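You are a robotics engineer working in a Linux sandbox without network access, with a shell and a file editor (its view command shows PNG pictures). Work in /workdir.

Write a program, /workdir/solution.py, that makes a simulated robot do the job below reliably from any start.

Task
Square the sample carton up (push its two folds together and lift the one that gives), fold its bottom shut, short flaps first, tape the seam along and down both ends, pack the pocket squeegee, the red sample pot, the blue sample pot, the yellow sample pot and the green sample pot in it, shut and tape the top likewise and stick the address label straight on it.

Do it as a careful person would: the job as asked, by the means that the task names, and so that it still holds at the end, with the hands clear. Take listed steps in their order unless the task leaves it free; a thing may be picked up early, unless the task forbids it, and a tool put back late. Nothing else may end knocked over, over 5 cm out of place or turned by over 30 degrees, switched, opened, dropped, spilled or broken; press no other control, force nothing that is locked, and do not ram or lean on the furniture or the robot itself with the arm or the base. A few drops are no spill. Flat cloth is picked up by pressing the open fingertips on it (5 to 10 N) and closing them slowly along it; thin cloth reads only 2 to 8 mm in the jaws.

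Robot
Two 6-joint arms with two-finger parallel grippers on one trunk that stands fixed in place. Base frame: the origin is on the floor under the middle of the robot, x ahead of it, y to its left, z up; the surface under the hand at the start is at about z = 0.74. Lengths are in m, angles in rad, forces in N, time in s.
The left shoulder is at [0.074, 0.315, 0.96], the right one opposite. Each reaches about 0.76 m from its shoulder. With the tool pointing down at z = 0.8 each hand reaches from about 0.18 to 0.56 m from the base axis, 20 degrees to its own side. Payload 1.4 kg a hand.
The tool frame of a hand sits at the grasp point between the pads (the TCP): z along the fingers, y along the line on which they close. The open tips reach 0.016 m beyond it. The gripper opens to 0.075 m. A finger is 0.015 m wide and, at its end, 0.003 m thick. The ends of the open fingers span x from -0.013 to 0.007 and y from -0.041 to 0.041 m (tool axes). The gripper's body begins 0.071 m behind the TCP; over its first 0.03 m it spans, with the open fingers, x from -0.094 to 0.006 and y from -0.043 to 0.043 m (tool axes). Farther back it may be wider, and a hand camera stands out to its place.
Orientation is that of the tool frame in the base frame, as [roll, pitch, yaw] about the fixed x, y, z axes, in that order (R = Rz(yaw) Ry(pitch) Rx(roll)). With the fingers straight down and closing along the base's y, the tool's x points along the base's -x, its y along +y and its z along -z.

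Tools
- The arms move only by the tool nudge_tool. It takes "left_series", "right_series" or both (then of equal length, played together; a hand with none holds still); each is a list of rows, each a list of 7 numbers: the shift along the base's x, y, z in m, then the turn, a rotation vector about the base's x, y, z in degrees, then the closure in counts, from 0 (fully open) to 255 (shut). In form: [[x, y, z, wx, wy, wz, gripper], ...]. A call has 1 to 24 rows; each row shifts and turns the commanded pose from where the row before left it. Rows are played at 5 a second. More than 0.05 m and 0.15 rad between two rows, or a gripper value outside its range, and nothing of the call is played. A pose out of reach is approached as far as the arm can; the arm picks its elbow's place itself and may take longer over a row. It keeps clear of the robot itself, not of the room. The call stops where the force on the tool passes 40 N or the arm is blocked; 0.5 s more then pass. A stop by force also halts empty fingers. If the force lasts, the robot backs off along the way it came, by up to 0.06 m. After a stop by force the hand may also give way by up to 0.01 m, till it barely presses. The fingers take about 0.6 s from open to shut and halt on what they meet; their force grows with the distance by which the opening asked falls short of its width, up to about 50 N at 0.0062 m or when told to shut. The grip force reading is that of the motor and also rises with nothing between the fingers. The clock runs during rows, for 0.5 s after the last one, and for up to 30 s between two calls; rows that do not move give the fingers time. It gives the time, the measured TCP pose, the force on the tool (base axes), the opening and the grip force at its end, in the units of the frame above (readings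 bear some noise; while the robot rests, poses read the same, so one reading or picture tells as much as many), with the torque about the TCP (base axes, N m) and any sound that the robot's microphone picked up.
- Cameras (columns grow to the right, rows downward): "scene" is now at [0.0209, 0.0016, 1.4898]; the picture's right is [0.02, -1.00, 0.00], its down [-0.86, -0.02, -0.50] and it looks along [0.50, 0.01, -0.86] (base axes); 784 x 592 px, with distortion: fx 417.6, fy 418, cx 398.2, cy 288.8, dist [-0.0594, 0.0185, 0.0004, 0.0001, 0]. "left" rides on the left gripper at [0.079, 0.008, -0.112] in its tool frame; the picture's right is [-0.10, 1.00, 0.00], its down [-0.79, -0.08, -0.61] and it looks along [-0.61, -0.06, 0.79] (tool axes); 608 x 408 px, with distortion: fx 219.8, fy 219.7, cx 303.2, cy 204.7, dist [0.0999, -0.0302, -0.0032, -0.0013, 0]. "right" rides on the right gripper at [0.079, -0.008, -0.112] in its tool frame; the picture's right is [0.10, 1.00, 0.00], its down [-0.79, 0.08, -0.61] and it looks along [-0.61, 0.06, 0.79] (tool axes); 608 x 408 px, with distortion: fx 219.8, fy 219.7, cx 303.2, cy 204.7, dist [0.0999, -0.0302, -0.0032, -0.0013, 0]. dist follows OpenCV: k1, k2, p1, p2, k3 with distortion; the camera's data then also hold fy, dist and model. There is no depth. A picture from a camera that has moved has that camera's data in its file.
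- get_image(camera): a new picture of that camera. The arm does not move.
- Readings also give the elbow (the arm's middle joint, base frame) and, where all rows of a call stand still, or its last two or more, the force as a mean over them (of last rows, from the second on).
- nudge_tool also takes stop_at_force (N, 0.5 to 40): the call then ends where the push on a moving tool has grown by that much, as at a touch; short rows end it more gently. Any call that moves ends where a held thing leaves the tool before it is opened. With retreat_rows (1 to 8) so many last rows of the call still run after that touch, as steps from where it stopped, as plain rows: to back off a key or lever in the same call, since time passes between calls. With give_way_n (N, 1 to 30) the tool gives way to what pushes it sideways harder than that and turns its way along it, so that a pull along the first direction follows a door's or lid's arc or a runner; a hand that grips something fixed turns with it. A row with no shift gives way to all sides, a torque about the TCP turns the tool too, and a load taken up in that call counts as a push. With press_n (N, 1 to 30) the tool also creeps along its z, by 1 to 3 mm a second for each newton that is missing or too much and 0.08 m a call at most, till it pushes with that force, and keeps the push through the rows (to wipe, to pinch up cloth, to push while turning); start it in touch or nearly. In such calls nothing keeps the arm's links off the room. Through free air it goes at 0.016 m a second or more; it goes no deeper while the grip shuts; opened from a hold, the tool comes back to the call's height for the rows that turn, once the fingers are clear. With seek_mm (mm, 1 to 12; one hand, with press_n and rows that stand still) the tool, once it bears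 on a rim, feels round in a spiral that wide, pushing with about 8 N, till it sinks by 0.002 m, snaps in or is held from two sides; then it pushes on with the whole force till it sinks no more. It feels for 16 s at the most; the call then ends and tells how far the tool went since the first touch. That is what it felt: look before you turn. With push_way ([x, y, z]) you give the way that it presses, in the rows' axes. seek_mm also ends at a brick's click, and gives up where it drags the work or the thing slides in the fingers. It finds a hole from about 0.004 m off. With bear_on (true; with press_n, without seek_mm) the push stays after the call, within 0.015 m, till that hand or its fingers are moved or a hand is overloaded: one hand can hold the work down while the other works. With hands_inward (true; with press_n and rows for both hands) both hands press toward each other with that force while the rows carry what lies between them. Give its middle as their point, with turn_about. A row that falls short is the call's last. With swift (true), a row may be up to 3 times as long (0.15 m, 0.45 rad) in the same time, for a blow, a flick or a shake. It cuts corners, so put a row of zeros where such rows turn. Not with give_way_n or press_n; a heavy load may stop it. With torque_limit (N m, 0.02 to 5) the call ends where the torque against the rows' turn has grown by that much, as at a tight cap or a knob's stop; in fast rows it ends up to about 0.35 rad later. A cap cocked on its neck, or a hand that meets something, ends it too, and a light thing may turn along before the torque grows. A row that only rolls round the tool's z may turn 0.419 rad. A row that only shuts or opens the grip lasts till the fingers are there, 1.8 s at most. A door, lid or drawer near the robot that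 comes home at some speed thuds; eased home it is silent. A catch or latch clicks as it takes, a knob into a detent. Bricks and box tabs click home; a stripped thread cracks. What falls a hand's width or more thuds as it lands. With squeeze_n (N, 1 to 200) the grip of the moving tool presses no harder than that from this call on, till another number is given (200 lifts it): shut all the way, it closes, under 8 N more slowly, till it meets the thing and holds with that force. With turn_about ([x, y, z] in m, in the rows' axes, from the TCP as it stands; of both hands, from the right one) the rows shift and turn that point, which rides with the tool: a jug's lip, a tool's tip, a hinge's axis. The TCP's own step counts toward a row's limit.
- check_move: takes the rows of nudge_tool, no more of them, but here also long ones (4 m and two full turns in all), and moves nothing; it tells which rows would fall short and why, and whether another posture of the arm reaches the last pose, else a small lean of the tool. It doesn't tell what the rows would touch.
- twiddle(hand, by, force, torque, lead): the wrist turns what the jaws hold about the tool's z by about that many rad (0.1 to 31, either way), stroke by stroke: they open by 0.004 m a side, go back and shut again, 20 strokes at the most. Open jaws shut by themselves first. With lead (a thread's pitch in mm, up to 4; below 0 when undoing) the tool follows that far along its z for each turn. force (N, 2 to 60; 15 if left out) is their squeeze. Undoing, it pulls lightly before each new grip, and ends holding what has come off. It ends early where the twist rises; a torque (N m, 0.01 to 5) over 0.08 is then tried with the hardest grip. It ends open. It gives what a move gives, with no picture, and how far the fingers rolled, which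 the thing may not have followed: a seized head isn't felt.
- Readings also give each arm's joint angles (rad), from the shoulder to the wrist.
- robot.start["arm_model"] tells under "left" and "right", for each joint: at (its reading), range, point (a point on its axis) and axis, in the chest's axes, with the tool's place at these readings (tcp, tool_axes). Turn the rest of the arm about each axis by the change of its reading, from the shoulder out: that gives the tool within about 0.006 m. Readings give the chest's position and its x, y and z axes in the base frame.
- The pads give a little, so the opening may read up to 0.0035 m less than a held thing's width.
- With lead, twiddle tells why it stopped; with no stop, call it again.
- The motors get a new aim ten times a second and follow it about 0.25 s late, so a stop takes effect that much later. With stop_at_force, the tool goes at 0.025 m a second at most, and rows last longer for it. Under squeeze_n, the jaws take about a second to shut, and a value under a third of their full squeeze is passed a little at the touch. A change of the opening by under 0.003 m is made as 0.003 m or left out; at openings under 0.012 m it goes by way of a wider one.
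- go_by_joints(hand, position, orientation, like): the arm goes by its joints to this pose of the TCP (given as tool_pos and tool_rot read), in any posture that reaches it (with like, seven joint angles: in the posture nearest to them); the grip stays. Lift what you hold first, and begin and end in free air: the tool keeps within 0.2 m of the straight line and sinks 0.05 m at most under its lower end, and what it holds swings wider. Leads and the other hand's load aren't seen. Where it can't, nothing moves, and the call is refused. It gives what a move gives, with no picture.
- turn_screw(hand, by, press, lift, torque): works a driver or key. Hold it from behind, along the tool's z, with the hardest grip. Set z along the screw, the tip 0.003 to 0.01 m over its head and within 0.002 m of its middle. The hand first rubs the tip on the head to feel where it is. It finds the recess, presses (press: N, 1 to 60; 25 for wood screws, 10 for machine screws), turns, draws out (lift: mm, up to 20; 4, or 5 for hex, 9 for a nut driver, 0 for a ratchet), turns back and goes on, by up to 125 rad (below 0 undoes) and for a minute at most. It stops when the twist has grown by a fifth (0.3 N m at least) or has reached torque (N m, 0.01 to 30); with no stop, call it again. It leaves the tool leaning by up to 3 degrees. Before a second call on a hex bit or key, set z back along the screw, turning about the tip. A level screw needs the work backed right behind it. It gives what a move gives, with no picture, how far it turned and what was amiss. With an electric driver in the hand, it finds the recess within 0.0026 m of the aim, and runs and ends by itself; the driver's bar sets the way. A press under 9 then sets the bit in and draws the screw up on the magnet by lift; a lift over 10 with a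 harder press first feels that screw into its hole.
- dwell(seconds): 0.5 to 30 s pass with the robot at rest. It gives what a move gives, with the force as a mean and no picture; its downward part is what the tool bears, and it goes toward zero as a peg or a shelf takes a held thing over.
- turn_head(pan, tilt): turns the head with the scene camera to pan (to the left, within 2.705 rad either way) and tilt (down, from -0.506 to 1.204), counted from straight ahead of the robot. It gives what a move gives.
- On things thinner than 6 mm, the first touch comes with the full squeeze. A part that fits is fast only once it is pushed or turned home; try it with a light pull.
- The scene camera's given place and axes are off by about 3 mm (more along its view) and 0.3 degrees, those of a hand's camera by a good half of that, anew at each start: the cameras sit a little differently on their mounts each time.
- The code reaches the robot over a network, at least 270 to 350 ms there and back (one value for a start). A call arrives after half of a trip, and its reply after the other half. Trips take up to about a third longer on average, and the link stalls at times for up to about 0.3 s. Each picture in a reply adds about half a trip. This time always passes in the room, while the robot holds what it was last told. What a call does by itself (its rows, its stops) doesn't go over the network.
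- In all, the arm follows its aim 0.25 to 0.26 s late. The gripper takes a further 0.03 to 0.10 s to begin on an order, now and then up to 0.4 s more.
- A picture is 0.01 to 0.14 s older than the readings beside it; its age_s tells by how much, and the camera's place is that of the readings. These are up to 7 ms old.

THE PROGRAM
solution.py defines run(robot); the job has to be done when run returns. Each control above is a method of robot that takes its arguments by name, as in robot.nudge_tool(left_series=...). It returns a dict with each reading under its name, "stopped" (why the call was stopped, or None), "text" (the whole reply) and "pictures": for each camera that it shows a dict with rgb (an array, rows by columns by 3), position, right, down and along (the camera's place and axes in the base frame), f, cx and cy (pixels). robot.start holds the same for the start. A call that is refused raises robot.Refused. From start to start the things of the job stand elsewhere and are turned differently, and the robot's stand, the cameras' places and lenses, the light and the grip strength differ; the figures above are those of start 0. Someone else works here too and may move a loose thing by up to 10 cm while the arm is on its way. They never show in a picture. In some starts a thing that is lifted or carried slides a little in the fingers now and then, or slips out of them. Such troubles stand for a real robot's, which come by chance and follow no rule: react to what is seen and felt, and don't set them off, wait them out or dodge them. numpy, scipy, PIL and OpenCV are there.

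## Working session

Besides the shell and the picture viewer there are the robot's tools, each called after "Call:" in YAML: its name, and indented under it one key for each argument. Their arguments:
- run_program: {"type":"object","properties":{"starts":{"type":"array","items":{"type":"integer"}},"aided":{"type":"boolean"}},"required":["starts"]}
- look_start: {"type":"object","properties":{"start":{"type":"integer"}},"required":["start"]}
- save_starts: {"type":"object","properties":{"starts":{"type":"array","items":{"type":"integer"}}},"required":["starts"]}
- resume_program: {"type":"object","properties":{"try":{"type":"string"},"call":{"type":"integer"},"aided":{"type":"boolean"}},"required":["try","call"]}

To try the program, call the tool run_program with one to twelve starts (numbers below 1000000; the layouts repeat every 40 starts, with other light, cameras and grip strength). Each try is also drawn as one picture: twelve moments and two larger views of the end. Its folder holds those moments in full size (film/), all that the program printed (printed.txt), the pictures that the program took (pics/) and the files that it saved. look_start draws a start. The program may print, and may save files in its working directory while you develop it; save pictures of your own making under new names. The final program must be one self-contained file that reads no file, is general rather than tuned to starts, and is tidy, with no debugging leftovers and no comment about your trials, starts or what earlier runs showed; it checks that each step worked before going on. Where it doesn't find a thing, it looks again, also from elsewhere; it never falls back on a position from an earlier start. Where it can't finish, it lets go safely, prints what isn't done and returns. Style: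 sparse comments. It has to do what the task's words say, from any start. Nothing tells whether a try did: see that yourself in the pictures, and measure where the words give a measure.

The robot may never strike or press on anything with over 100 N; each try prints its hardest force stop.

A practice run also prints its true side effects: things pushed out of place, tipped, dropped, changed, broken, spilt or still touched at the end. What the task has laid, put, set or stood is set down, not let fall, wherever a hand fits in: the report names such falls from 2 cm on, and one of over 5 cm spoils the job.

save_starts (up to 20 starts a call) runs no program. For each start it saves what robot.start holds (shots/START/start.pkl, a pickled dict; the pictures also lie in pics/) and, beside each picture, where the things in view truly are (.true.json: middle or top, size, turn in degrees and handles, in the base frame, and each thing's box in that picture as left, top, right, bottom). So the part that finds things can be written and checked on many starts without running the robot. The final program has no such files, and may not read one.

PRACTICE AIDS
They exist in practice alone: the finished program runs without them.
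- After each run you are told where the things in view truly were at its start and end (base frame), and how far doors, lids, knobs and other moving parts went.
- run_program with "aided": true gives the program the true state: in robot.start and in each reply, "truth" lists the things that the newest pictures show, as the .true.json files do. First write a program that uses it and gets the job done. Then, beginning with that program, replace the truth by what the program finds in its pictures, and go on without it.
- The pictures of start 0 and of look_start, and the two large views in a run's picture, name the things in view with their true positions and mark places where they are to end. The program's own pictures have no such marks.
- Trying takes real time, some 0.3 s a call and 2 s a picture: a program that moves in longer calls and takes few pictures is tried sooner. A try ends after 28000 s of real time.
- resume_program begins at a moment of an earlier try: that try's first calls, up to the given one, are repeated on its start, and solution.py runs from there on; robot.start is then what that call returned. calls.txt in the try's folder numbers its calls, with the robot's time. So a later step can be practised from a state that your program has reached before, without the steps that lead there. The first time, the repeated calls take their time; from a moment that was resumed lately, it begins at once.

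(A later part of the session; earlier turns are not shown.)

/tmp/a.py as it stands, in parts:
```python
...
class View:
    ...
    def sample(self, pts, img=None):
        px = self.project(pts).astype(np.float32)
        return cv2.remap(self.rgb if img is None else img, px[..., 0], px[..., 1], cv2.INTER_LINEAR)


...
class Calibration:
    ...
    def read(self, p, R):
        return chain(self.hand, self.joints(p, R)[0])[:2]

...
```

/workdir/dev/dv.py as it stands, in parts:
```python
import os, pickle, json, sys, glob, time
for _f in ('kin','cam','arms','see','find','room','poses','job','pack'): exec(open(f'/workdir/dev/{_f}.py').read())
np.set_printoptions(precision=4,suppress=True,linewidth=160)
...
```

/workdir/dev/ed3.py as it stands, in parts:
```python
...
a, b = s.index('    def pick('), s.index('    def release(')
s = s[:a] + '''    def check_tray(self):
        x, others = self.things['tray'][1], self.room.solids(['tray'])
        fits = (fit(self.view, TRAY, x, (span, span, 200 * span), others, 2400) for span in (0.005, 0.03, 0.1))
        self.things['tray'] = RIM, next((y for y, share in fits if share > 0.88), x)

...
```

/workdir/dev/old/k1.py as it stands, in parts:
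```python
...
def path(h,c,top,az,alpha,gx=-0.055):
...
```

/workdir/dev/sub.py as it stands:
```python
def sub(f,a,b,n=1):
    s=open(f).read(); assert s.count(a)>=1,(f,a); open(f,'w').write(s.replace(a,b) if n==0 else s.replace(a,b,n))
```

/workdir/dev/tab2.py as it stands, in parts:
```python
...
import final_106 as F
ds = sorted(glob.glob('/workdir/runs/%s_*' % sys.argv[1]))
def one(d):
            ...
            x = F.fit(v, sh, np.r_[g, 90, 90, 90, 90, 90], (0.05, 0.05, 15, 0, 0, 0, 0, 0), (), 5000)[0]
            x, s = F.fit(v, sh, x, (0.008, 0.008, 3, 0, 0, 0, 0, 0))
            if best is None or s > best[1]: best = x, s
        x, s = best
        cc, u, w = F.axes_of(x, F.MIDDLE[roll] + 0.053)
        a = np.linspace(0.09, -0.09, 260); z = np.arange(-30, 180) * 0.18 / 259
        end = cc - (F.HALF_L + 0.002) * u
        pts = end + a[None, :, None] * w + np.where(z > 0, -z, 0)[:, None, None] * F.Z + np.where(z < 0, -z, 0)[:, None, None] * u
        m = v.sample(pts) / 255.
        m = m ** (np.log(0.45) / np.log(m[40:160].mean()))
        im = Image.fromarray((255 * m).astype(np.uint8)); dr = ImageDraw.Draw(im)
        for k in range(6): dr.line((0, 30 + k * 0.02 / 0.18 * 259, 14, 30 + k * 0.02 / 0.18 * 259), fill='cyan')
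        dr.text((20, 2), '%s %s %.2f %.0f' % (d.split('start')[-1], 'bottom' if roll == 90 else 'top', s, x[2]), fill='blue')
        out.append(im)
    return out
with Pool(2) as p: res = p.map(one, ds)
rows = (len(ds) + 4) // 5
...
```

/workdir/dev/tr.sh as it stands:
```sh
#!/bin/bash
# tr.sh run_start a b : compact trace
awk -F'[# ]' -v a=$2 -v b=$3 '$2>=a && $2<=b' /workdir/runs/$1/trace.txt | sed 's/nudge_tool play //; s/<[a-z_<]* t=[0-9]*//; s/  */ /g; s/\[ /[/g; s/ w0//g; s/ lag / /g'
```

```bash
cd /workdir; sed -n '300,372p' runs/106_start134/calls.txt | cut -c1-70 | awk '{printf "%s %s %s | ", $1,$2,$4} END{print ""}'; head -3 runs/106_start134/calls.txt; sed -n 1,400p dev/arms.py | grep -n "def follow" -A48
```

```text
300 693.5 nudge_tool | 301 694.9 nudge_tool | 302 696.5 nudge_tool | 303 698.0 nudge_tool | 304 699.4 nudge_tool | 305 703.2 nudge_tool | 306 704.4 nudge_tool | 307 707.3 nudge_tool | 308 708.4 nudge_tool | 309 709.4 nudge_tool | 310 710.9 nudge_tool | 311 712.3 nudge_tool | 312 713.8 nudge_tool | 313 714.9 nudge_tool | 314 716.5 nudge_tool | 315 718.1 nudge_tool | 316 719.7 nudge_tool | 317 721.4 nudge_tool | 318 723.2 nudge_tool | 319 724.6 nudge_tool | 320 727.6 nudge_tool | 321 728.6 nudge_tool | 322 731.0 nudge_tool | 323 732.0 nudge_tool | 324 733.5 nudge_tool | 325 734.7 nudge_tool | 326 735.9 nudge_tool | 327 737.1 nudge_tool | 328 738.3 nudge_tool | 329 739.6 nudge_tool | 330 741.0 nudge_tool | 331 742.4 nudge_tool | 332 747.0 nudge_tool | 333 749.4 nudge_tool | 334 751.5 nudge_tool | 335 754.1 nudge_tool | 336 755.7 nudge_tool | 337 759.4 nudge_tool | 338 763.0 nudge_tool | 339 765.3 nudge_tool | 340 766.5 nudge_tool | 341 767.5 nudge_tool | 342 768.5 nudge_tool | 343 769.8 nudge_tool | 344 770.8 nudge_tool | 345 772.6 nudge_tool |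 346 774.3 nudge_tool | 347 778.1 nudge_tool | 348 781.6 nudge_tool | 349 781.9 get_image | 350 784.8 nudge_tool | 351 788.4 nudge_tool | 352 791.8 nudge_tool | 353 792.1 get_image | 354 794.4 nudge_tool | 355 795.5 nudge_tool | 356 796.5 nudge_tool | 357 799.5 nudge_tool | 358 801.7 nudge_tool | 359 804.1 nudge_tool | 360 806.6 nudge_tool | 361 809.4 nudge_tool | 362 810.8 nudge_tool | 363 814.5 nudge_tool | 364 814.8 get_image | 365 817.2 nudge_tool | 366 821.8 nudge_tool | 367 822.2 get_image | 368 824.5 nudge_tool | 369 825.5 nudge_tool | 370 828.1 nudge_tool | 371 829.6 nudge_tool | 372 831.2 nudge_tool | 
1 3.6 s nudge_tool
2 5.3 s turn_head
3 5.6 s get_image
229:    def follow(self, poses, limit=15, yielding=(), **options):
230-        """Goes through poses (by hand) one at a time and makes up for the lag after each."""
231-        for pose in poses:
232-            self.move(**pose, **options)
233-            for h in pose:
234-                self.correct(h, limit, h in yielding)
235-
236-    def relax(self, *hands):
237-        for h in hands:
238-            self.trim[h] = np.zeros(6)
239-
240-    def let_up(self, *hands):
241-        """Takes the push off the hands where they stand."""
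242-        self.relax(*hands)
243-        self.move(**{h: self.pose(h) for h in hands}, step=0.012)
244-
245-    def jaws(self, rows=4, left=None, right=None, **options):
246-        """Sets the openings, in m."""
247-        hands = {h: w for h, w in (('left', left), ('right', right)) if w is not None}
248-        for h, w in hands.items():
249-            self.grip[h] = float(np.clip(round(255 * (1 - w / 0.075)), 0, 255))
250-        self.play({h: [self.sent[h]] * rows for h in hands}, **options)
```

```bash
cd /workdir/dev; python3 - <<'E'
from sub import sub
sub('tab2.py', "ds = sorted(glob.glob('/workdir/runs/%s_*' % sys.argv[1]))", "import os\nds = [d for a in sys.argv[1:] for d in sorted(glob.glob('/workdir/runs/%s_*' % a)) if os.path.exists(d + '/calls.txt') and len(open(d + '/calls.txt').readlines()) > 820]")
s = open('tab2.py').read()
s = s[:s.index('with Pool')] + '''def safe(d):
    try: return one(d)
    except Exception as e: print(d, e); return []
with Pool(2) as p: res = p.map(safe, ds)
k = 5 if len(ds) <= 12 else 10
W, H = 1300 // k, 1060 // k
tiles = [im for r in res for im in r]
if k == 5: tiles = tiles[::2] + tiles[1::2]
S = Image.new('RGB', (1300, H * ((len(tiles) + k - 1) // k)))
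for i, (im, text) in enumerate(tiles):
    im = im.resize((W, H - 2), Image.LANCZOS); ImageDraw.Draw(im).text((12, H - 16), text, fill='yellow')
    S.paste(im, (i % k * W, i // k * H))
S.save('/workdir/pics/b.png')
'''
s = s.replace("""        dr.text((20, 2), '%s %s %.2f %.0f' % (d.split('start')[-1], 'bottom' if roll == 90 else 'top', s, x[2]), fill='blue')
        out.append(im)""", """        out.append((im, '%s %s %.0f' % (d.split('/')[-1].replace('_start', '/'), 'B' if roll == 90 else 'T', x[2])))""")
open('tab2.py', 'w').write(s)
E
time OMP_NUM_THREADS=1 OPENBLAS_NUM_THREADS=1 python3 tab2.py 095 097 098 099
```

```text
real	1m7.122s
user	2m2.064s
sys	0m1.149s
```

View /workdir/pics/b.png

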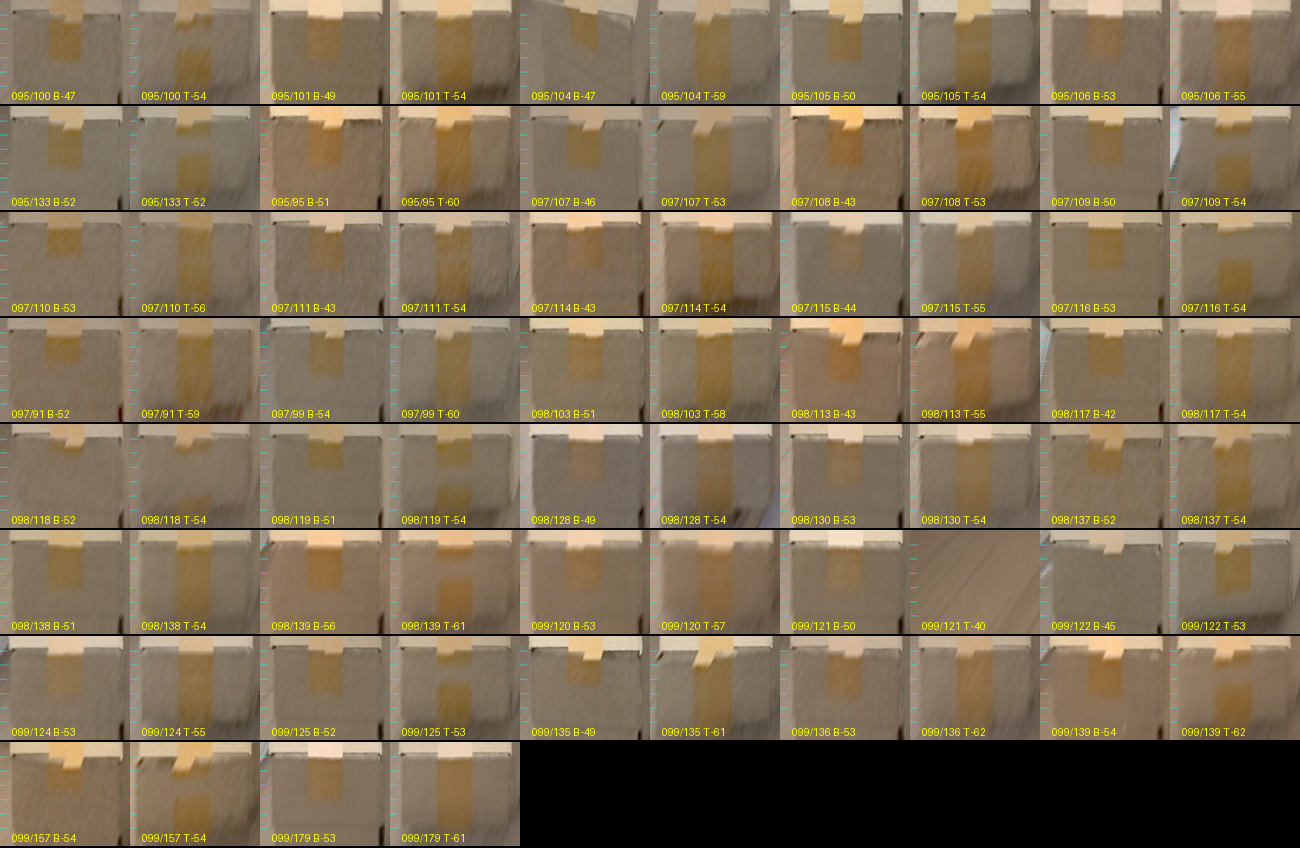

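```bash
cd /workdir/dev; cat > lw.sh <<'E'
#!/bin/bash
# lw.sh RUN_start B|T : trace of the last wall
f=/workdir/runs/$1/trace.txt
if [ $2 = B ]; then n=$(awk '/lay_tape/{a=1;l=$1;next} a{print l; exit}' $f); else n=$(grep lay_tape $f | tail -1 | cut -d' ' -f1); fi
n=${n#\#}; echo "== $1 $2"
./tr.sh $1 $((n-${3:-16})) $((n-1)) | sed 's/roll_tape//; s/ w2[0-9]//'
grep -h "snap" /workdir/runs/$1/log.txt | cut -c1-40 | tr '\n' ' '; echo
E
chmod +x lw.sh; ./lw.sh 097_start116 T; ./lw.sh 097_start116 B; ./lw.sh 099_start122 B;  ./lw.sh 098_start118 T
```

```text
== 097_start116 T
#823  | l [437 25 852] [-3 2 -3] 1d F [-1 1 14] | r [369 20 1048] [0 0 2] 1d F [0 1 6] RIP
#824  | l [437 25 852] [-3 2 -3] 1d F [-1 0 15] | r [353 44 1045] [0 -1 2] 0d F [0 -1 4] RIP
#825  | l [437 25 852] [-3 2 -3] 1d F [-1 1 14] | r [339 62 1042] [-1 -1 2] 1d F [1 -2 3] RIP
#826 glide | l [437 25 852] [-3 2 -3] 1d F [0 0 14] | r [316 96 1038] [-1 1 -2] 1d F [0 -3 -4] 
#827 glide | l [437 25 852] [-3 2 -3] 1d F [-1 1 14] | r [317 95 1039] [-1 0 -1] 0d F [0 -2 -4] 
#828 glide | l [437 25 852] [-3 2 -3] 1d F [-1 1 14] | r [297 123 991] [-1 0 -2] 1d F [0 -2 -3] 
#829 glide | l [437 24 852] [-3 1 -3] 1d F [-1 1 14] | r [298 123 993] [1 1 0] 0d F [3 3 -6] 
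#830  | l [437 24 852] [-3 1 -3] 1d F [-1 0 15] | r [301 120 994] [2 0 2] 1d F [-1 2 -3] 
#831  | l [437 24 852] [-3 1 -3] 1d F [-1 1 14] | r [300 121 989] [2 -2 1] 0d F [-2 2 -3] 
#832  | l [437 24 852] [-3 1 -3] 1d F [-1 1 15] | r [298 122 978] [0 -1 1] 1d F [-1 2 -2] 
#833  | l [437 25 852] [-3 2 -3] 1d F [-1 0 14] | r [299 121 966] [0 -1 1] 1d F [-4 0 -1] 
#834  | l [437 24 852] [-3 1 -3] 1d F [-1 1 14] | r [299 121 954] [1 -2 1] 0d F [-3 2 -2] 
#835  | l [437 24 852] [-3 1 -3] 1d F [-1 0 15] | r [299 120 944] [1 -2 0] 0d F [-3 3 -3] 
#836  | l [437 24 852] [-3 1 -3] 1d F [-2 1 14] | r [307 110 947] [0 -1 -7] 1d F [-2 -1 -3] 
#837  | l [437 24 852] [-3 1 -3] 1d F [-1 1 14] | r [315 99 965] [0 0 3] 1d F [-2 8 -4] 
#838 lay_tape | l [437 24 852] [-3 1 -3] 1d F [-2 1 15] | r [347 54 1096] [0 2 -5] 1d F [-1 0 -6] 
  #407 nudge_tool ['heard: snap']   #798 nudge_tool ['heard: snap, rip']   #836 nudge_tool ['heard: snap'] 
== 097_start116 B
#393  | l [429 -29 926] [-3 1 -2] 1d F [1 0 15] | r [345 -13 1118] [1 -2 2] 0d F [-3 -5 2] RIP
#394  | l [429 -29 926] [-3 1 -2] 1d F [0 0 13] | r [331 6 1115] [0 -1 2] 0d F [0 -2 3] RIP
#395 glide | l [429 -29 926] [-3 1 -2] 1d F [1 0 15] | r [306 39 1113] [-1 1 0] 1d F [-2 -5 -8] 
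#396 glide | l [429 -29 926] [-3 1 -2] 1d F [1 0 14] | r [307 39 1116] [0 1 3] 0d F [2 6 -1] 
#397 glide | l [429 -29 926] [-3 1 -2] 1d F [2 0 15] | r [306 39 1113] [-1 1 0] 0d F [0 0 -4] 
#398 glide | l [429 -29 926] [-3 1 -2] 1d F [0 1 14] | r [286 67 1070] [0 2 3] 1d F [0 -1 -2] 
#399 glide | l [429 -29 926] [-3 1 -2] 1d F [1 0 14] | r [286 65 1067] [0 1 0] 0d F [0 0 -4] 
#400  | l [429 -29 926] [-3 1 -2] 1d F [0 -1 14] | r [289 61 1064] [0 -1 -1] 1d F [-1 7 -3] 
#401  | l [429 -29 926] [-3 1 -2] 1d F [1 -1 14] | r [288 62 1061] [1 -2 0] 0d F [-1 1 0] RIP
#402  | l [429 -29 926] [-3 1 -2] 1d F [0 0 12] | r [288 62 1053] [1 -2 2] 1d F [-2 2 -3] RIP
#403  | l [429 -29 926] [-3 1 -2] 1d F [0 -1 13] | r [287 62 1039] [1 -2 0] 1d F [-3 7 -2] 
#404  | l [429 -29 926] [-3 1 -2] 1d F [0 -1 12] | r [288 62 1027] [1 -2 0] 1d F [-3 3 -1] RIP
#405  | l [429 -29 926] [-3 1 -2] 1d F [0 -1 14] | r [288 62 1017] [2 -2 0] 0d F [-3 4 -6] 
#406  | l [429 -29 926] [-3 1 -2] 1d F [0 -1 14] | r [297 52 1023] [2 -1 -3] 1d F [0 7 -7] 
#407  | l [429 -29 926] [-3 1 -2] 1d F [0 -1 13] | r [304 41 1037] [0 0 2] 1d F [-3 4 -4] 
#408 lay_tape | l [429 -29 926] [-3 1 -2] 1d F [0 1 14] | r [338 -2 1173] [-1 2 -2] 1d F [-2 -2 -8] 
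  #407 nudge_tool ['heard: snap']   #798 nudge_tool ['heard: snap, rip']   #836 nudge_tool ['heard: snap'] 
== 099_start122 B
#356  | l [421 -20 925] [-6 1 -3] 2d F [1 0 15] | r [336 -7 1115] [-2 0 -1] 0d F [0 -1 4] RIP
#357  | l [421 -20 925] [-6 1 -3] 2d F [2 0 16] | r [324 10 1112] [0 0 -1] 0d F [0 -4 -2] RIP
#358 glide | l [421 -20 925] [-6 1 -3] 2d F [1 0 13] | r [300 41 1112] [2 0 -1] 1d F [0 -5 -9] 
#359 glide | l [421 -20 925] [-6 1 -3] 2d F [2 0 14] | r [298 41 1114] [0 1 1] 0d F [0 -1 -5] 
#360 glide | l [421 -20 925] [-6 1 -3] 2d F [2 0 15] | r [299 41 1114] [0 1 1] 0d F [0 0 -3] 
#361 glide | l [421 -20 925] [-6 1 -3] 2d F [1 0 15] | r [278 68 1071] [2 2 4] 1d F [0 3 -2] 
#362 glide | l [421 -20 925] [-6 1 -3] 2d F [1 0 15] | r [276 67 1067] [-1 0 0] 0d F [2 3 -2] 
#363  | l [421 -20 925] [-6 1 -3] 2d F [2 -1 14] | r [279 62 1062] [0 -1 -3] 1d F [-1 5 -3] 
#364  | l [421 -20 925] [-6 1 -3] 2d F [1 -1 13] | r [280 62 1061] [2 -4 0] 1d F [-2 2 -3] 
#365  | l [421 -20 925] [-6 1 -3] 2d F [1 -1 14] | r [281 62 1052] [4 -4 2] 1d F [-2 2 -3] 
#366  | l [421 -20 925] [-6 1 -3] 2d F [1 -1 13] | r [281 61 1040] [4 -5 2] 0d F [-3 2 -2] 
#367  | l [421 -20 925] [-6 1 -3] 2d F [2 -2 14] | r [281 61 1028] [4 -4 1] 0d F [-1 8 -2] 
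#368  | l [421 -20 925] [-6 1 -3] 2d F [1 -1 14] | r [281 62 1015] [4 -4 -2] 0d F [-2 2 -2] 
#369  | l [421 -20 925] [-6 1 -3] 2d F [1 -1 14] | r [290 51 1023] [4 -4 -4] 0d F [-3 4 -5] 
#370  | l [422 -20 925] [-4 1 -3] 1d F [0 -2 13] | r [301 37 1032] [5 -6 -4] 1d F [-2 4 -4] 
#371 lay_tape | l [422 -20 925] [-4 1 -3] 1d F [1 -1 14] | r [334 3 1176] [1 3 2] 0d F [-1 1 -4] 
  #369 nudge_tool ['heard: snap']   #769 nudge_tool ['heard: snap, rip']   #806 nudge_tool ['heard: snap, rip']   #807 nudge_tool ['heard: snap'] 
== 098_start118 T
#804  | l [427 19 855] [-1 1 0] 0d F [1 0 13] | r [358 15 1047] [1 -1 1] 0d F [1 -1 6] RIP
#805  | l [427 19 855] [-1 1 0] 0d F [2 1 14] | r [339 40 1044] [-1 -1 1] 0d F [0 -6 2] RIP
#806  | l [427 19 855] [-1 1 0] 0d F [2 0 14] | r [330 59 1041] [1 -1 1] 0d F [0 -3 3] 
#807 glide | l [427 19 855] [-1 1 0] 0d F [1 2 15] | r [305 91 1038] [-1 -1 -2] 1d F [-1 -8 -7] 
#808 glide | l [427 19 855] [-1 1 0] 0d F [1 1 15] | r [306 92 1039] [-1 -1 -1] 1d F [-1 -5 -5] 
#809 glide | l [427 19 855] [-1 1 0] 0d F [2 1 15] | r [287 118 990] [0 -2 -4] 1d F [1 -7 -4] 
#810 glide | l [427 19 855] [-1 1 0] 0d F [1 2 14] | r [287 120 995] [-1 0 1] 1d F [2 3 -4] 
#811  | l [427 19 855] [-1 1 0] 0d F [0 -1 14] | r [290 117 994] [1 -1 2] 1d F [0 3 -3] 
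#812  | l [427 19 855] [-1 1 0] 0d F [1 1 13] | r [291 117 989] [3 -3 2] 1d F [-2 7 -4] RIP
#813  | l [427 19 855] [-1 1 0] 0d F [0 0 13] | r [289 117 976] [1 -3 -1] 0d F [-3 2 -2] 
#814  | l [427 19 855] [-1 1 0] 0d F [0 0 14] | r [288 117 966] [1 -3 0] 1d F [-2 3 -1] 
#815  | l [427 19 855] [-1 1 0] 0d F [1 0 13] | r [289 117 953] [2 -2 0] 1d F [-2 2 -2] 
#816  | l [427 19 855] [-1 1 0] 0d F [1 0 13] | r [289 115 944] [2 -5 0] 0d F [-4 0 -1] 
#817  | l [427 19 855] [-1 1 0] 0d F [1 0 13] | r [299 105 950] [3 -3 -4] 0d F [-1 10 -7] 
#818  | l [427 19 855] [-1 1 0] 0d F [2 1 13] | r [305 94 963] [1 -2 2] 1d F [-2 8 -1] 
#819 lay_tape | l [427 19 855] [-1 1 0] 0d F [1 0 14] | r [335 48 1094] [-1 0 -7] 1d F [-2 0 -9] 
  #349 nudge_tool ['heard: snap']   #780 nudge_tool ['heard: snap, rip']   #818 nudge_tool ['heard: snap'] 
```

```bash
cd /workdir/dev; cat > rips.py <<'E'
import sys, glob, re, os
for d in [d for a in sys.argv[1:] for d in sorted(glob.glob('/workdir/runs/%s_*' % a)) if os.path.exists(d + '/trace.txt')]:
    snaps = {int(m) for m in re.findall(r"#(\d+) nudge_tool \['heard: [^']*snap", open(d + '/log.txt').read())}
    out, s = [], ''
    for l in open(d + '/trace.txt'):
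        w = l.split(); n = int(w[0][1:])
        if 'start_tape' in l or 'lay_tape' in l or 'end_tape' in l:
            if 'roll_tape' in l: c = ('$' if 'RIP' in l else 's') if n in snaps else 'R' if 'RIP' in l else '.'
            else: c = 'x' if n in snaps else 'r' if 'RIP' in l else ' '
            s += c
        elif s: out.append(re.sub(' +', ' ', s)); s = ''
    print(d.split('/')[-1].replace('_start', '/').ljust(8), ' | '.join(o.ljust(44) for o in out))
E
python3 rips.py 095 097 098 099
```

```text
095/100   . .RRR R..RR.r .RRRRRR .R..R.s.             |  . R$RR ...R.. ...s..R .R....s.              |  .r.$RR R..RRR .RRRRRR .R...$.s             
095/101   . .RRR R..RRR .RRR.RR .R.R...s              |  .r.$RR R..RRR .RRRRRR .RR.R.Rs             
095/103   . .RRR R..RRR .RRRRRR ..R.R.s.             
095/104   . RR.R .R.RRR .RRRRRR .R.RR.s.              |  R .$.R R..RRR .RRRRRR .RR.R.s.             
095/105   . .R.R R..RRR .RRRRRR .RR.R.s.              |  .r.$.R r ...RRR .RRRRRR .RR...s.           
095/106   . .RRR R..RRR .RRRRRR .RRR...s              |  .r.$RR R..RRR .RRRRRR .RR..RRs             
095/133   . .RRR r ...RRR .RRRRRR .RR.R.s.            |  .r.$RR R..RRR .RRRRRR .R...$..             
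095/91    . .RRR R..RRR .RR.RRR .RR.R.s.             
095/95    . .RRR R..RRR .RRRRR. .RR.R.s.              |  .r.$.R r ...RRR .RRRRRR .RR.R$Rs           
095/99   
097/103  
097/107   . .RR. r ...RRR .RRRRRR .R.RR.s.            |  .r.$RR R..RRR .RRRRRR .R.RR$Rs             
097/108   . .RR. R..RRR .RRRRRRr .R.R..s.             |  .r.$.R R..RRR .RRRRRR .RR...s.             
097/109   . .R.R R.RRRR .RRRRRR .R.R..s.              |  .r.$.R R.RRRR .RRR.RR .R....$s             
097/110   . .RRR R.RRRR .RRRRRR .R....s.              |  .rR$R. R..RRR .R.RRRR RR..$R.s             
097/111   . .RRR r ...RRR .RRRRRR .RR.R..s            |  .r.$RR R..RRR .RRRRRR .RR..$Rs             
097/113  
097/114   . .RRR R..RRR .RRRRRR .R.R...s              |  .r.$RR R.RRRR .RR.RRR .RR...s.             
097/115   . .RRR r ...RRR .RRRRRR .R.RR..s            |  .r$R.R R..RRR .RRR.RR R..R...s             
097/116   . .RR.r R..RRR .RRRRRR .RR.R..s             |  .rR$RR R..RRR .RRRRRR ......s.             
097/91    . .RRR R..RRR .RRRRRR R..R...s              |  R .$.R R..RRR .RRRRRR .R.RR$.s             
097/99    . .R.R R..RRR .RRRRR. .RR..R.s              |  .r$R.R R..RRR .RRRRR. .R..R$s.             
098/103   . .RRR R..RRR .RRRRRR .RRR..s.              |  R $.RR R..RRR .RRRRRR .RR.R.$s             
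098/113   . .RRR R..RRR .RRR.RR .RR.R.s.              |  .r..RR R..RRR .RRRRRR .R.R.$s.             
098/117   . .RRR R..RRR .RR.RRR .RR.R..s              |  R .$RR R..RRR .RRRRRR .R..R.$s             
098/118   . .RRR R..RRR .RRRRR.r .R....s.             |  .r.$RR R..RRR .RRRRR. .R.....s             
098/119   . .RRR R..RRR .RRRRRR .R....s.              |  .rR$RR R..RRR .R.RRRR R.......... x        
098/128   . .RRR R..RRR .RRRRRR .RR.R..s              |  .r.$RR r ...RR. r.RRRRRR .RR....s          
098/130   . .R.R R..RRR .RRRRRR .R..R.s.              |  .r.$.R R..RRR .RR.RRR R.R.R.s.             
098/137   . .R.R R..RRR .RRR.RR .R....s.              |  .r$R.R R..RRR .R.RRRR R..R.$s.             
098/138   . .RRR R..RRR .RRRRRR .RR.R..s              |  .r.$RR R..RRR .RR.RRR R....RRs             
098/139   . .RRR R..RRR .RRRRRR .RR.R..s              |  .r.$.R R..RRR .RRRRRR .R....$s             
099/120   . .R.R R.RRRR .RRRRRR .RRR..s.              |  .r.$RR R.RRRR .R.RRRR .R.R.$..             
099/121   . .RRR R..RRR .RRR.RR .RRR...s              |  .r.$RR R.RRRR .R.RRRR .RRR$.Rs             
099/122   . .RRR r ...RRR R.RRRRR ......s.            |  .r.$.R R..RRR .RRRRRR .RR.R$s.             
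099/124   . .RRR R..RRR .RRRRRR .RRR..s.              |  R .$.R R.RRRR .RRRRRR R..RR...             
099/125   . .RR. R..RRR .RRRRR. .R.R..s.              |  R $R.R R..RRR .R.RRRR .R.....s             
099/135   . .RRR R..RRR .RRRRRR .R.R..s.              |  . .... . .... . ....                        |  .r.$.R R..RRR .RRRRRR .RR.R.Rs             
099/136   . .RRR r...RRR .RRRRRR R.R.R.s.             |  .r.$RR R..RRR .RRRRRR .R.R..$s             
099/139   . .R.R .R.RRR .RRRRRR .RR..R.s              |  .r$R.R R..RRR .RRRRRR .R....$s             
099/157   . .RRR R..RRR .RRRRR. .RR...s.              |  .r.$RR R..RRR .RRRRRR .R....$s             
099/179   . .RRR R..RRR .RRRRRR .RR.R..s              |  .r.$RR R..RRR .RRRRR. .RR.R$.s             
```

```bash
cd /workdir/dev; sed -n 1,228p arms.py
```

```text
class Trouble(Exception):
    """A step that could not be done."""


class Halted(Trouble):
    """A move that the robot cut short."""


def pressing(pose, force=(0, 0, 0), point=None):
    """A pose together with the force that the hand is to exert there at a point."""
    p, R = pose[:2]
    force = np.asarray(force, float)
    return p, R, np.r_[force, cross((p if point is None else point) - p, force)]


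def blend(a, b, t):
    return a[0] + t * (b[0] - a[0]), expm(t * logm(b[1] @ a[1].T)) @ a[1], a[2] + t * (b[2] - a[2])


def shifted(pose, d):
    return (pose[0] + d, *pose[1:])


class Calibration:
    """How an arm truly stands: joint zeros, shift and turn of its foot, shift and turn of its camera."""
    SIGMA = np.r_[np.radians([0.6, 0.6, 1.0, 4.0, 3.0, 1.0]), [0.012] * 3, np.radians([0.4, 0.7, 0.3]),
                  [0.0017] * 3, np.radians([0.2] * 3)]

    def __init__(self, hand, x=None):
        self.hand = hand
        self.x = np.zeros(18) if x is None else x
        self.foot = vec(0.06, 0.3 * SIDE[hand], 0.92)
        self.tilt = expm(self.x[9:12])

    def true(self, p, R):
        p, R = chain(self.hand, ik(self.hand, p, R)[0] + self.x[:6])[:2]
        return self.foot + self.tilt @ (p - self.foot) + self.x[6:9], self.tilt @ R

    def joints(self, p, R):
        q, margin = ik(self.hand, self.foot + self.tilt.T @ (p - self.x[6:9] - self.foot), self.tilt.T @ R)
        q = q - self.x[:6]
        return q, min(np.min(q - Q_MIN), np.min(Q_MAX - q), margin)

    def read(self, p, R):
        return chain(self.hand, self.joints(p, R)[0])[:2]

    def camera(self, reading, place, axes):
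        p, R = self.true(*reading)
        to_true = R @ reading[1].T
        return p + to_true @ (place - reading[0]) + R @ self.x[12:15], R @ expm(self.x[15:18]) @ R.T @ to_true @ axes


class Body:
    """The two arms and the cameras, in true coordinates. Forces are made by bending the soft joints."""
    STIFFNESS = vec(80, 80, 70, 10, 11, 10)

    def __init__(self, robot):
        self.robot = robot
        self.last = robot.start
        self.cal = {h: Calibration(h) for h in SIDE}
        self.grip = {h: 0.0 for h in SIDE}
        self.load = {h: (0.0, np.zeros(3)) for h in SIDE}
        self.head, self.heard = np.zeros(6), ''
        self.sent, self.goal, self.trim, self.astray = {}, {}, {}, set()
        for h in SIDE:
            self.rebase(h, self.reading(h))

    def rebase(self, h, sent):
        self.sent[h], self.goal[h], self.trim[h] = sent, pressing(self.pose(h)), np.zeros(6)

    def anchor(self, h, pose=None):
        """Makes the robot's commanded pose known again, here or at that pose; for a hand in free air."""
        p, R = self.cal[h].read(*pose) if pose else self.reading(h)
        try:
            self.call('go_by_joints', hand=h, position=list(p), orientation=list(Rotation.from_matrix(R).as_euler('xyz')),
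                      like=self.last[h + '_joint angles'])
        except self.robot.Refused:
            return
        self.rebase(h, (p, R))
        self.astray.discard(h)

    def call(self, name, **args):
        reply = getattr(self.robot, name)(**args)
        if 'left_tool_pos' in reply:
            self.last = reply
        self.heard += ' '.join(line for line in reply['text'].split('\n') if 'heard' in line)
        return reply

    def reading(self, h):
        return np.array(self.last[h + '_tool_pos']), Rotation.from_euler('xyz', self.last[h + '_tool_rot']).as_matrix()

    def pose(self, h):
        return self.cal[h].true(*self.reading(h))

    def aim(self, h):
        return self.goal[h][:2]

    def lag(self, h):
        return self.pose(h)[0] - self.aim(h)[0]

    def width(self, h):
        return self.last[h + '_gripper_width']

    def opening(self, h):
        return max(self.width(h) * (self.grip[h] == 255), 0.075 * (1 - self.grip[h] / 255))

    def margin(self, h, pose):
        """How far, in rad, the joints stay from their limits, also when they are bent for a push."""
        q, margin = self.cal[h].joints(*pose[:2])
        if len(pose) > 2 and pose[2].any():
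            q = q + self.bend(h, q, pose[2])
            margin = min(margin, np.min(q - Q_MIN) + 0.04, np.min(Q_MAX - q) + 0.04)
        return margin

    def look(self, camera='scene'):
        view = View(self.call('get_image', camera=camera)['pictures'][camera])
        view.name = camera
        view.given = view.p, view.R
        view.hands = {h: (*self.pose(h), self.width(h)) for h in SIDE}
        if camera == 'scene':
            view.p, view.R = view.p + view.R @ self.head[:3], view.R @ expm(self.head[3:])
        else:
            view.reading = self.reading(camera)
            view.p, view.R = self.cal[camera].camera(view.reading, *view.given)
        return view

    def bend(self, h, q, push):
        p, R, points, axes = chain(h, q)
        weight, centre = self.load[h]
        force, moment = push[:3] + weight * Z, push[3:] + cross(R @ centre, weight * Z)
        return (axes * (np.cross(p - points, force) + moment)).sum(1) / self.STIFFNESS

    def command(self, h, pose):
        """The pose to ask for, so that the arm gets to this one under its load and its push."""
        q = self.cal[h].joints(*pose[:2])[0]
        q = q + self.bend(h, q, pose[2]) + self.trim[h]
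        return chain(h, np.clip(q, Q_MIN + vec(0.06, 0.06, 0.27, 0.06, 0.06, 0.06), Q_MAX - 0.06))[:2]

    def move(self, left=None, right=None, step=0.04, turn=0.12, rest=0, **options):
        """Takes each hand through its poses; lists of equal length are played in step."""
        ways = {h: w if isinstance(w, list) else [w] for h, w in (('left', left), ('right', right)) if w is not None}
        legs = max(len(w) for w in ways.values())
        ways = {h: [self.goal[h]] + [s if len(s) > 2 else pressing(s) for s in w + [w[-1]] * (legs - len(w))]
                for h, w in ways.items()}
        stations = {h: [] for h in ways}
        for i in range(legs):
            n = 1
            for h, w in ways.items():
                (p0, R0), (p1, R1) = (stations[h] or [self.sent[h]])[-1], self.command(h, w[i + 1])
                n = max(n, int(np.ceil(max(np.linalg.norm(p1 - p0) / step, np.linalg.norm(logm(R1 @ R0.T)) / turn) - 0.01)))
            for h, w in ways.items():
                stations[h] += [self.command(h, blend(w[i], w[i + 1], (k + 1) / n)) for k in range(n)]
        for h, w in ways.items():
            stations[h] += [stations[h][-1]] * rest
            self.goal[h] = w[-1]
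        self.play(stations, **options)

    def through(self, stations, **options):
        self.move(**{h: [s[h] for s in stations] for h in stations[0]}, **options)

    def wait(self, seconds):
        count = int(np.ceil(seconds / 30))
        for _ in range(count):
            self.call('dwell', seconds=max(0.5, seconds / count))

    def rows(self, h, way):
        """The rows that lead through commanded poses, and the pose after each."""
        rows, poses, (p, R) = [], [], self.sent[h]
        for p1, R1 in way:
            d, w = p1 - p, logm(R1 @ R.T)
            cut = min(1.0, 0.049 / (np.linalg.norm(d) + 1e-9), 0.148 / (np.linalg.norm(w) + 1e-9))
            rows.append([round(float(v), 6) for v in (*(d * cut), *np.degrees(w * cut), self.grip[h])])
            p, R = p + d * cut, expm(w * cut) @ R
            poses.append((p, R))
        return rows, poses

    def play(self, stations, **options):
        done, lost, total = 0, 0.0, len(next(iter(stations.values())))
        size = int(np.ceil(total / np.ceil(total / 24)))
        while done < total:
            parts = {h: self.rows(h, way[done:done + size]) for h, way in stations.items()}
            reply = self.call('nudge_tool', **{h + '_series': rows for h, (rows, _) in parts.items()}, **options)
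            short = re.findall(r'(\w+) hand out of reach.*?\(row (\d+).*?short by ([\d.]+) m and ([\d.]+) rad', reply['text'])
            count = min([size, total - done] + [int(row) for _, row, _, _ in short])
            done += count
            lost += sum(float(shift) + 0.1 * float(turn) + 0.001 for _, _, shift, turn in short)
            self.sent.update({h: poses[count - 1] for h, (_, poses) in parts.items()})
            strayed = list(stations) if reply['stopped'] else [h for h, *_ in short]
            self.astray.update(SIDE if reply['stopped'] else strayed)
            if reply['stopped'] or lost > 0.013:
                for h in stations:
                    self.rebase(h, self.reading(h) if h in strayed else self.sent[h])
                raise Halted('an arm was stopped' if reply['stopped'] else 'a pose is out of reach')

    def settle(self, *hands, tries=2, within=0.0015):
        """Trims the command until the readings meet the goal; for hands that touch nothing."""
        for _ in range(tries):
            off = {}
            for h in hands:
                (p, R), (p1, R1) = self.aim(h), self.pose(h)
                if np.linalg.norm(p - p1) > within or np.linalg.norm(logm(R @ R1.T)) > 10 * within:
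                    error = self.cal[h].joints(p, R)[0] - self.cal[h].joints(p1, R1)[0]
                    self.trim[h] = self.trim[h] + np.clip(error, -0.5 / self.STIFFNESS - 0.01, 0.5 / self.STIFFNESS + 0.01)
                    off[h] = self.goal[h]
            if not off:
                return
            self.move(**off)

    def correct(self, h, limit, yielding):
        """Bends the joints further by what they lag; a yielding hand may lag along its push."""
        (p, R, push), now = self.goal[h], self.pose(h)
        if yielding and np.linalg.norm(push[:3]) > 0.1:
            n = unit(push[:3])
            lever = np.cross(push[:3], push[3:]) / (push[:3] @ push[:3])
            p = p + n * (n @ (now[0] + now[1] @ R.T @ lever - p - lever))
        q = self.cal[h].joints(p, R)[0]
        trim = self.trim[h] + 0.8 * (q - self.cal[h].joints(*now)[0])
        self.trim[h] = trim * min(1.0, limit / (np.linalg.norm(self.extra(h, trim)) + 1e-9))

    def extra(self, h, trim=None):
        """The force at the TCP that a trim of the joints amounts to."""
        p, _, points, axes = chain(h, self.cal[h].joints(*self.aim(h))[0])
        weight = 1 / np.sqrt(self.STIFFNESS)
        torque = self.STIFFNESS * (self.trim[h] if trim is None else trim)
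        return np.linalg.lstsq(np.cross(axes, p - points) * weight[:, None], torque * weight, rcond=None)[0]
```

```bash
cd /workdir/dev; sed -n 120,220p dbg.py; cat build.sh; sed -n 338,410p pack.py
```

```text
def _arranged(r, job, need, usual, pressed=True):
    log(f'  arranged {fx(job.carton[:3])} need {need(job.carton) * 1000:.0f} stand {job.standing_room(job.roll, job.carton, pressed) * 1000:.0f} clamp {job.clamp_room(job.roll, job.carton)[0] * 1000:.0f}')


def _packed(r, job, name):
    o, C = standing_at(job.carton); T = job.body.robot.truth
    log(f'  put_in {r}', {k[0]: fx((*(C.T @ (vec(*T[TRUE_NAME[k]]['centre']) - o))[:2], T[TRUE_NAME[k]]['centre'][2] * 1000, T[TRUE_NAME[k]]['tilt'], (T[TRUE_NAME[k]]['yaw'] - job.carton[2]) * (k not in POTS))) for k in job.packed if TRUE_NAME[k] in T})


def _released(way, job, x, pose):
    room = job.room.judge('left', ['carton'], 0.061, job.room.held['left'], WELL.blocks(x[:3]))
    log(f'  way room {[round(room(p) * 1000) for p in way]}')


_wrap(Bench, 'locate', _located)
_wrap(globals(), 'taped_share', lambda r, *a: log('  taped', r))
_wrap(globals(), 'paper_share', lambda r, *a: log(f'  paper {r:.2f}'))
_wrap(Bench, 'search', lambda r, job, h, *names, **k: log('  search', '; '.join(off(job, n) for n in names)))
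_wrap(Bench, 'arrange', _arranged)
_wrap(Folder, 'hover', lambda r, job, h, name, *a: log(f'  #{job.body.robot.n} hover', off(job, name), max(SHARES[-3:])))
_wrap(Job, 'plan_grip', lambda r, job, name, *a: log(f'  grip {name} {r[0].round()} room {r[1] * 1000:.0f}'))
_wrap(Job, 'lower_in', lambda r, job, n: r or log(f'  #{job.body.robot.n} lower_in failed'))
_wrap(globals(), 'still_there', lambda r, *a: r < .88 and log(f'  #{JOB.body.robot.n} still_there {r:.2f}'))
_wrap(Job, 'put_in', _packed)
_wrap(Body, 'move', _moved)
_let_go = Job.let_go
Job.let_go = lambda job, final: (log(f'  ** #{job.body.robot.n} TROUBLE', sys.exc_info()[1], '<'.join(f.name for f in traceback.extract_tb(sys.exc_info()[2])[::-1] if f.name[0] not in '_<')), _let_go(job, final))
_wrap(Room, 'route', lambda r, room, h, goal: r[1] < -0.004 and log(f'  !! route {h} {callers()} {r[1] * 1000:.0f}'))


def keep(job, i):
    b = job.body
    d = {k: v for k, v in b.__dict__.items() if k not in ('robot', 'cal', 'last')}
    more = {k: v for k, v in job.__dict__.items() if k not in ('body', 'room', 'things', 'view', 'seen', 'loose')}
    more['backdrops'] = {p: {**v.__dict__, 'slopes': {}} for p, v in job.backdrops.items()}
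    things = {k: (getattr(s, 'roll', None), x) for k, (s, x) in job.things.items()}
    room = {k: v for k, v in job.room.__dict__.items() if k not in ('body', 'things', 'known', 'trunk')}
    pickle.dump((d, {h: c.x for h, c in b.cal.items()}, b.robot.n, b.robot.truth, more, things, room), open(f'state_{i}.pkl', 'wb'))


def run(robot):
    global JOB
    JOB = job = Job(Counted(robot))
    b, first = job.body, 0
    if RESUME:
        first = RESUME[1]
        d, cal, b.robot.n, b.robot.truth, more, things, room = pickle.load(open(f'/workdir/runs/{RESUME[0]}/state_{first}.pkl', 'rb'))
        b.__dict__.update(d); job.__dict__.update(more); room.setdefault('poster', [f for f in room.get('fixed', []) if f[0][0] > .3]); job.room.__dict__.update(room)
        b.cal = {h: Calibration(h, x) for h, x in cal.items()}
        for p in PANS:
            v = View.__new__(View); v.__dict__.update(more['backdrops'][p] if 'backdrops' in more else pickle.load(open('/workdir/runs/048_start16/v/0036_scene.pkl', 'rb')))
            if 'backdrops' not in more: v.backdrop = None; backdrop(v, v.things['carton'][1])
            job.backdrops[p] = v
        job.things.update({k: (SHAPES[k] if r is None else Carton(r), x) for k, (r, x) in things.items()})
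        job.packed = list(job.packed); job.see_carton()
    for i, (text, step) in list(enumerate(job.steps()))[first:STOP]:
        keep(job, i)
        log(f'== {i} {text} call {b.robot.n} t={b.last["time_s"]:.0f} real {time.time() - T0:.0f}')
        try:
            job.attempt(step)
            if i == 0: log('  edge', round(job.room.edge, 3), 'poster', [p[0].round(3) for p in job.room.poster])
        except Exception:
            log(traceback.format_exc()[-900:])
            return
    keep(job, i + 1)
    log(f'== end call {b.robot.n} t={b.last["time_s"]:.0f} real {time.time() - T0:.0f}')
#!/bin/bash
# build.sh [run step [stop]] : development build ; build.sh final
cd /workdir/dev; P="kin.py cam.py arms.py see.py find.py room.py poses.py job.py pack.py"
if [ "$1" = final ]; then cat $P > ../solution.py; python3 wrap.py; else cat $P dbg.py > ../solution.py
[ -n "$2" ] && [ "$1" != - ] && { R=$(basename $(ls -d ../runs/$1* | head -1)); echo "RESUME = '$R', $2" >> ../solution.py; grep -h "^== $2 \|^== end" ../runs/$R/log.txt; }
[ -n "$3" ] && echo "STOP = $3" >> ../solution.py; [ -n "$4" ] && cat $4 >> ../solution.py; fi; python3 -m py_compile ../solution.py
            self.leave_label(o + 0.075 * Z, -C[:, 1])

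    def withdraw(self):
        """Parks the hands; if one cannot get there, the robot is left to find the way."""
        for last_resort, h in product((False, True), SIDE):
            try:
                self.park(h)
            except Halted:
                if last_resort:
                    self.body.anchor(h, PARK[h])

    def let_go(self, for_good):
        """Takes the hands off the work and lays down what they hold."""
        busy = [h for h in SIDE if self.body.pose(h)[0][2] < PARK[h][0][2] - 0.02 or self.body.goal[h][2].any()]
        lift = [lambda: self.body.let_up(*busy), lambda: self.rise(0.08, *busy)]
        unload = [self.lay_down] + [self.return_label] * for_good
        for action in lift * bool(busy) + unload + [self.withdraw, self.lay_down, self.park]:
            try:
                action()
            except (Trouble, self.body.robot.Refused):
                continue

    def attempt(self, step):
        """Does a step, if need be anew from where the things then stand."""
        self.loose = {}
        for tries_left in (3, 2, 1, 0):
            try:
                if tries_left < 3 and self.seen:
                    self.lay_down()
                    self.see_carton(**self.loose)
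                return step()
            except (Trouble, self.body.robot.Refused):
                self.let_go(not tries_left)
                if not tries_left:
                    raise

    def steps(self):
        def closing(end):
            return [(f'fold the short {end} flaps', self.fold_short), (f'fold the long {end} flaps', self.fold_long),
                    (f'tape the {end}', self.tape)]
        return [('look round', self.take_stock),
                ('square the carton', self.square_up),
                ('turn it bottom up', self.turn_bottom_up),
                *closing('bottom'),
                ('stand it upright', self.stand_upright),
                ('open its top', self.spread),
                *[(f'pack the {called(name)}', lambda name=name: self.pack(name)) for name in SLOTS],
                *closing('top'),
                ('stick the label on', self.label),
                ('lay the tape gun as it lay', self.straighten_gun)]


def run(robot):
    job = Job(robot)
    steps = job.steps()
    for i, (_, step) in enumerate(steps):
        try:
            job.attempt(step)
        except (Trouble, robot.Refused) as trouble:
            print(f'Stopped, as {trouble}. Not done:', '; '.join(text for text, _ in steps[i:]))
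            return
```

```bash
cd /workdir/dev; python3 - <<'E'
from sub import sub
sub('tab2.py', "        m = v.sample(pts) / 255.\n", """        m = v.sample(pts) / 255.
        col = np.log(cv2.GaussianBlur(v.rgb.astype(np.float32), (0, 0), 0.8) + 10)
        line = end - np.arange(0.01, 0.066, 0.005)[:, None] * F.Z
        st, cd = (v.sample(line[:, None] + np.outer(o, w), col).mean(1) for o in ((-0.012, 0, 0.012), (-0.045, 0.045)))
        dd = st - cd
        open('/tmp/prof.txt', 'a').write('%s %s %s\\n' % (d.split('/')[-1].replace('_start', '/'), 'B' if roll == 90 else 'T', ' '.join('%3.0f' % t for t in 100 * (dd[:, 0] - dd[:, 2]))))
""")
E
rm -f /tmp/prof.txt; OMP_NUM_THREADS=1 OPENBLAS_NUM_THREADS=1 python3 tab2.py 095 097 098 099 106; awk '{m=($7+$8+$9)/3; print m, $0}' /tmp/prof.txt | sort -n | awk 'NR<=30 || NR%10==0' | cut -d' ' -f2-
```

```text
099/121 T   0   0   0  -0  -1  -0  -0  -1  -0  -0  -0  -0
099/122 B  10  16   6   1  -0  -0  -1   1   3   2   2   2
098/118 B  48  52  40  21   8   2   1   1   1   0  -0   1
106/134 B  60  57  37  19   8   4   3   2   1  -0  -3  -4
098/118 T  48  44  33  20  10   5   2   1  -0  -0   1   4
097/116 T  25  15   6   3   3   6  14  28  43  57  67  71
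095/133 T  61  55  38  21  10   9  16  29  45  59  69  72
099/125 T  65  52  30  15   9  11  19  33  49  63  69  70
106/142 T  34  35  28  19  12  12  18  29  41  51  58  61
099/139 T  45  44  35  24  16  12  15  24  36  49  58  64
095/100 T  50  45  34  22  14  12  19  31  43  53  62  68
098/139 T  56  53  39  25  16  13  18  27  39  51  60  64
099/157 T  36  46  55  46  27  12   8  11  19  30  43  56
097/109 T  60  57  41  26  16  14  18  27  40  53  63  67
106/123 B  10  24  38  35  28  26  26  28  27  24  22  19
097/115 B  35  43  41  37  34  34  34  34  31  26  20  14
098/128 B  48  42  39  38  36  36  36  36  33  27  21  14
099/121 B  37  43  41  39  37  37  37  36  34  30  24  18
097/114 B  44  40  36  33  35  39  40  38  33  27  19  12
106/141 B  37  42  43  42  41  38  37  37  35  29  21  12
098/119 T  72  69  64  59  51  40  29  18  13  13  18  27
098/130 B  42  47  45  44  43  41  40  40  39  34  26  18
099/120 T  35  45  50  48  44  41  39  39  41  44  47  49
099/120 B  45  51  52  49  45  42  42  42  40  34  25  16
095/106 B  43  46  46  44  42  43  45  43  37  32  24  14
106/123 T  38  45  47  47  47  44  39  41  49  54  54  54
099/124 B  51  50  48  45  46  45  43  43  42  38  32  20
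095/101 B  53  56  48  44  45  47  44  43  45  42  31  18
098/128 T  60  57  51  48  47  46  46  47  53  59  63  65
106/140 B  28  52  60  52  49  49  42  28  11   2  -0  -1
099/136 B  36  49  52  52  51  51  50  49  49  46  38  27
095/106 T  41  52  54  54  55  54  53  51  50  50  49  50
098/137 T  53  63  66  65  61  56  51  49  52  57  64  69
106/127 T  55  59  60  60  59  58  58  58  59  60  60  61
106/129 T  69  60  58  62  63  62  61  60  61  61  61  62
099/122 T  60  70  72  69  68  68  68  69  69  66  56  39
```

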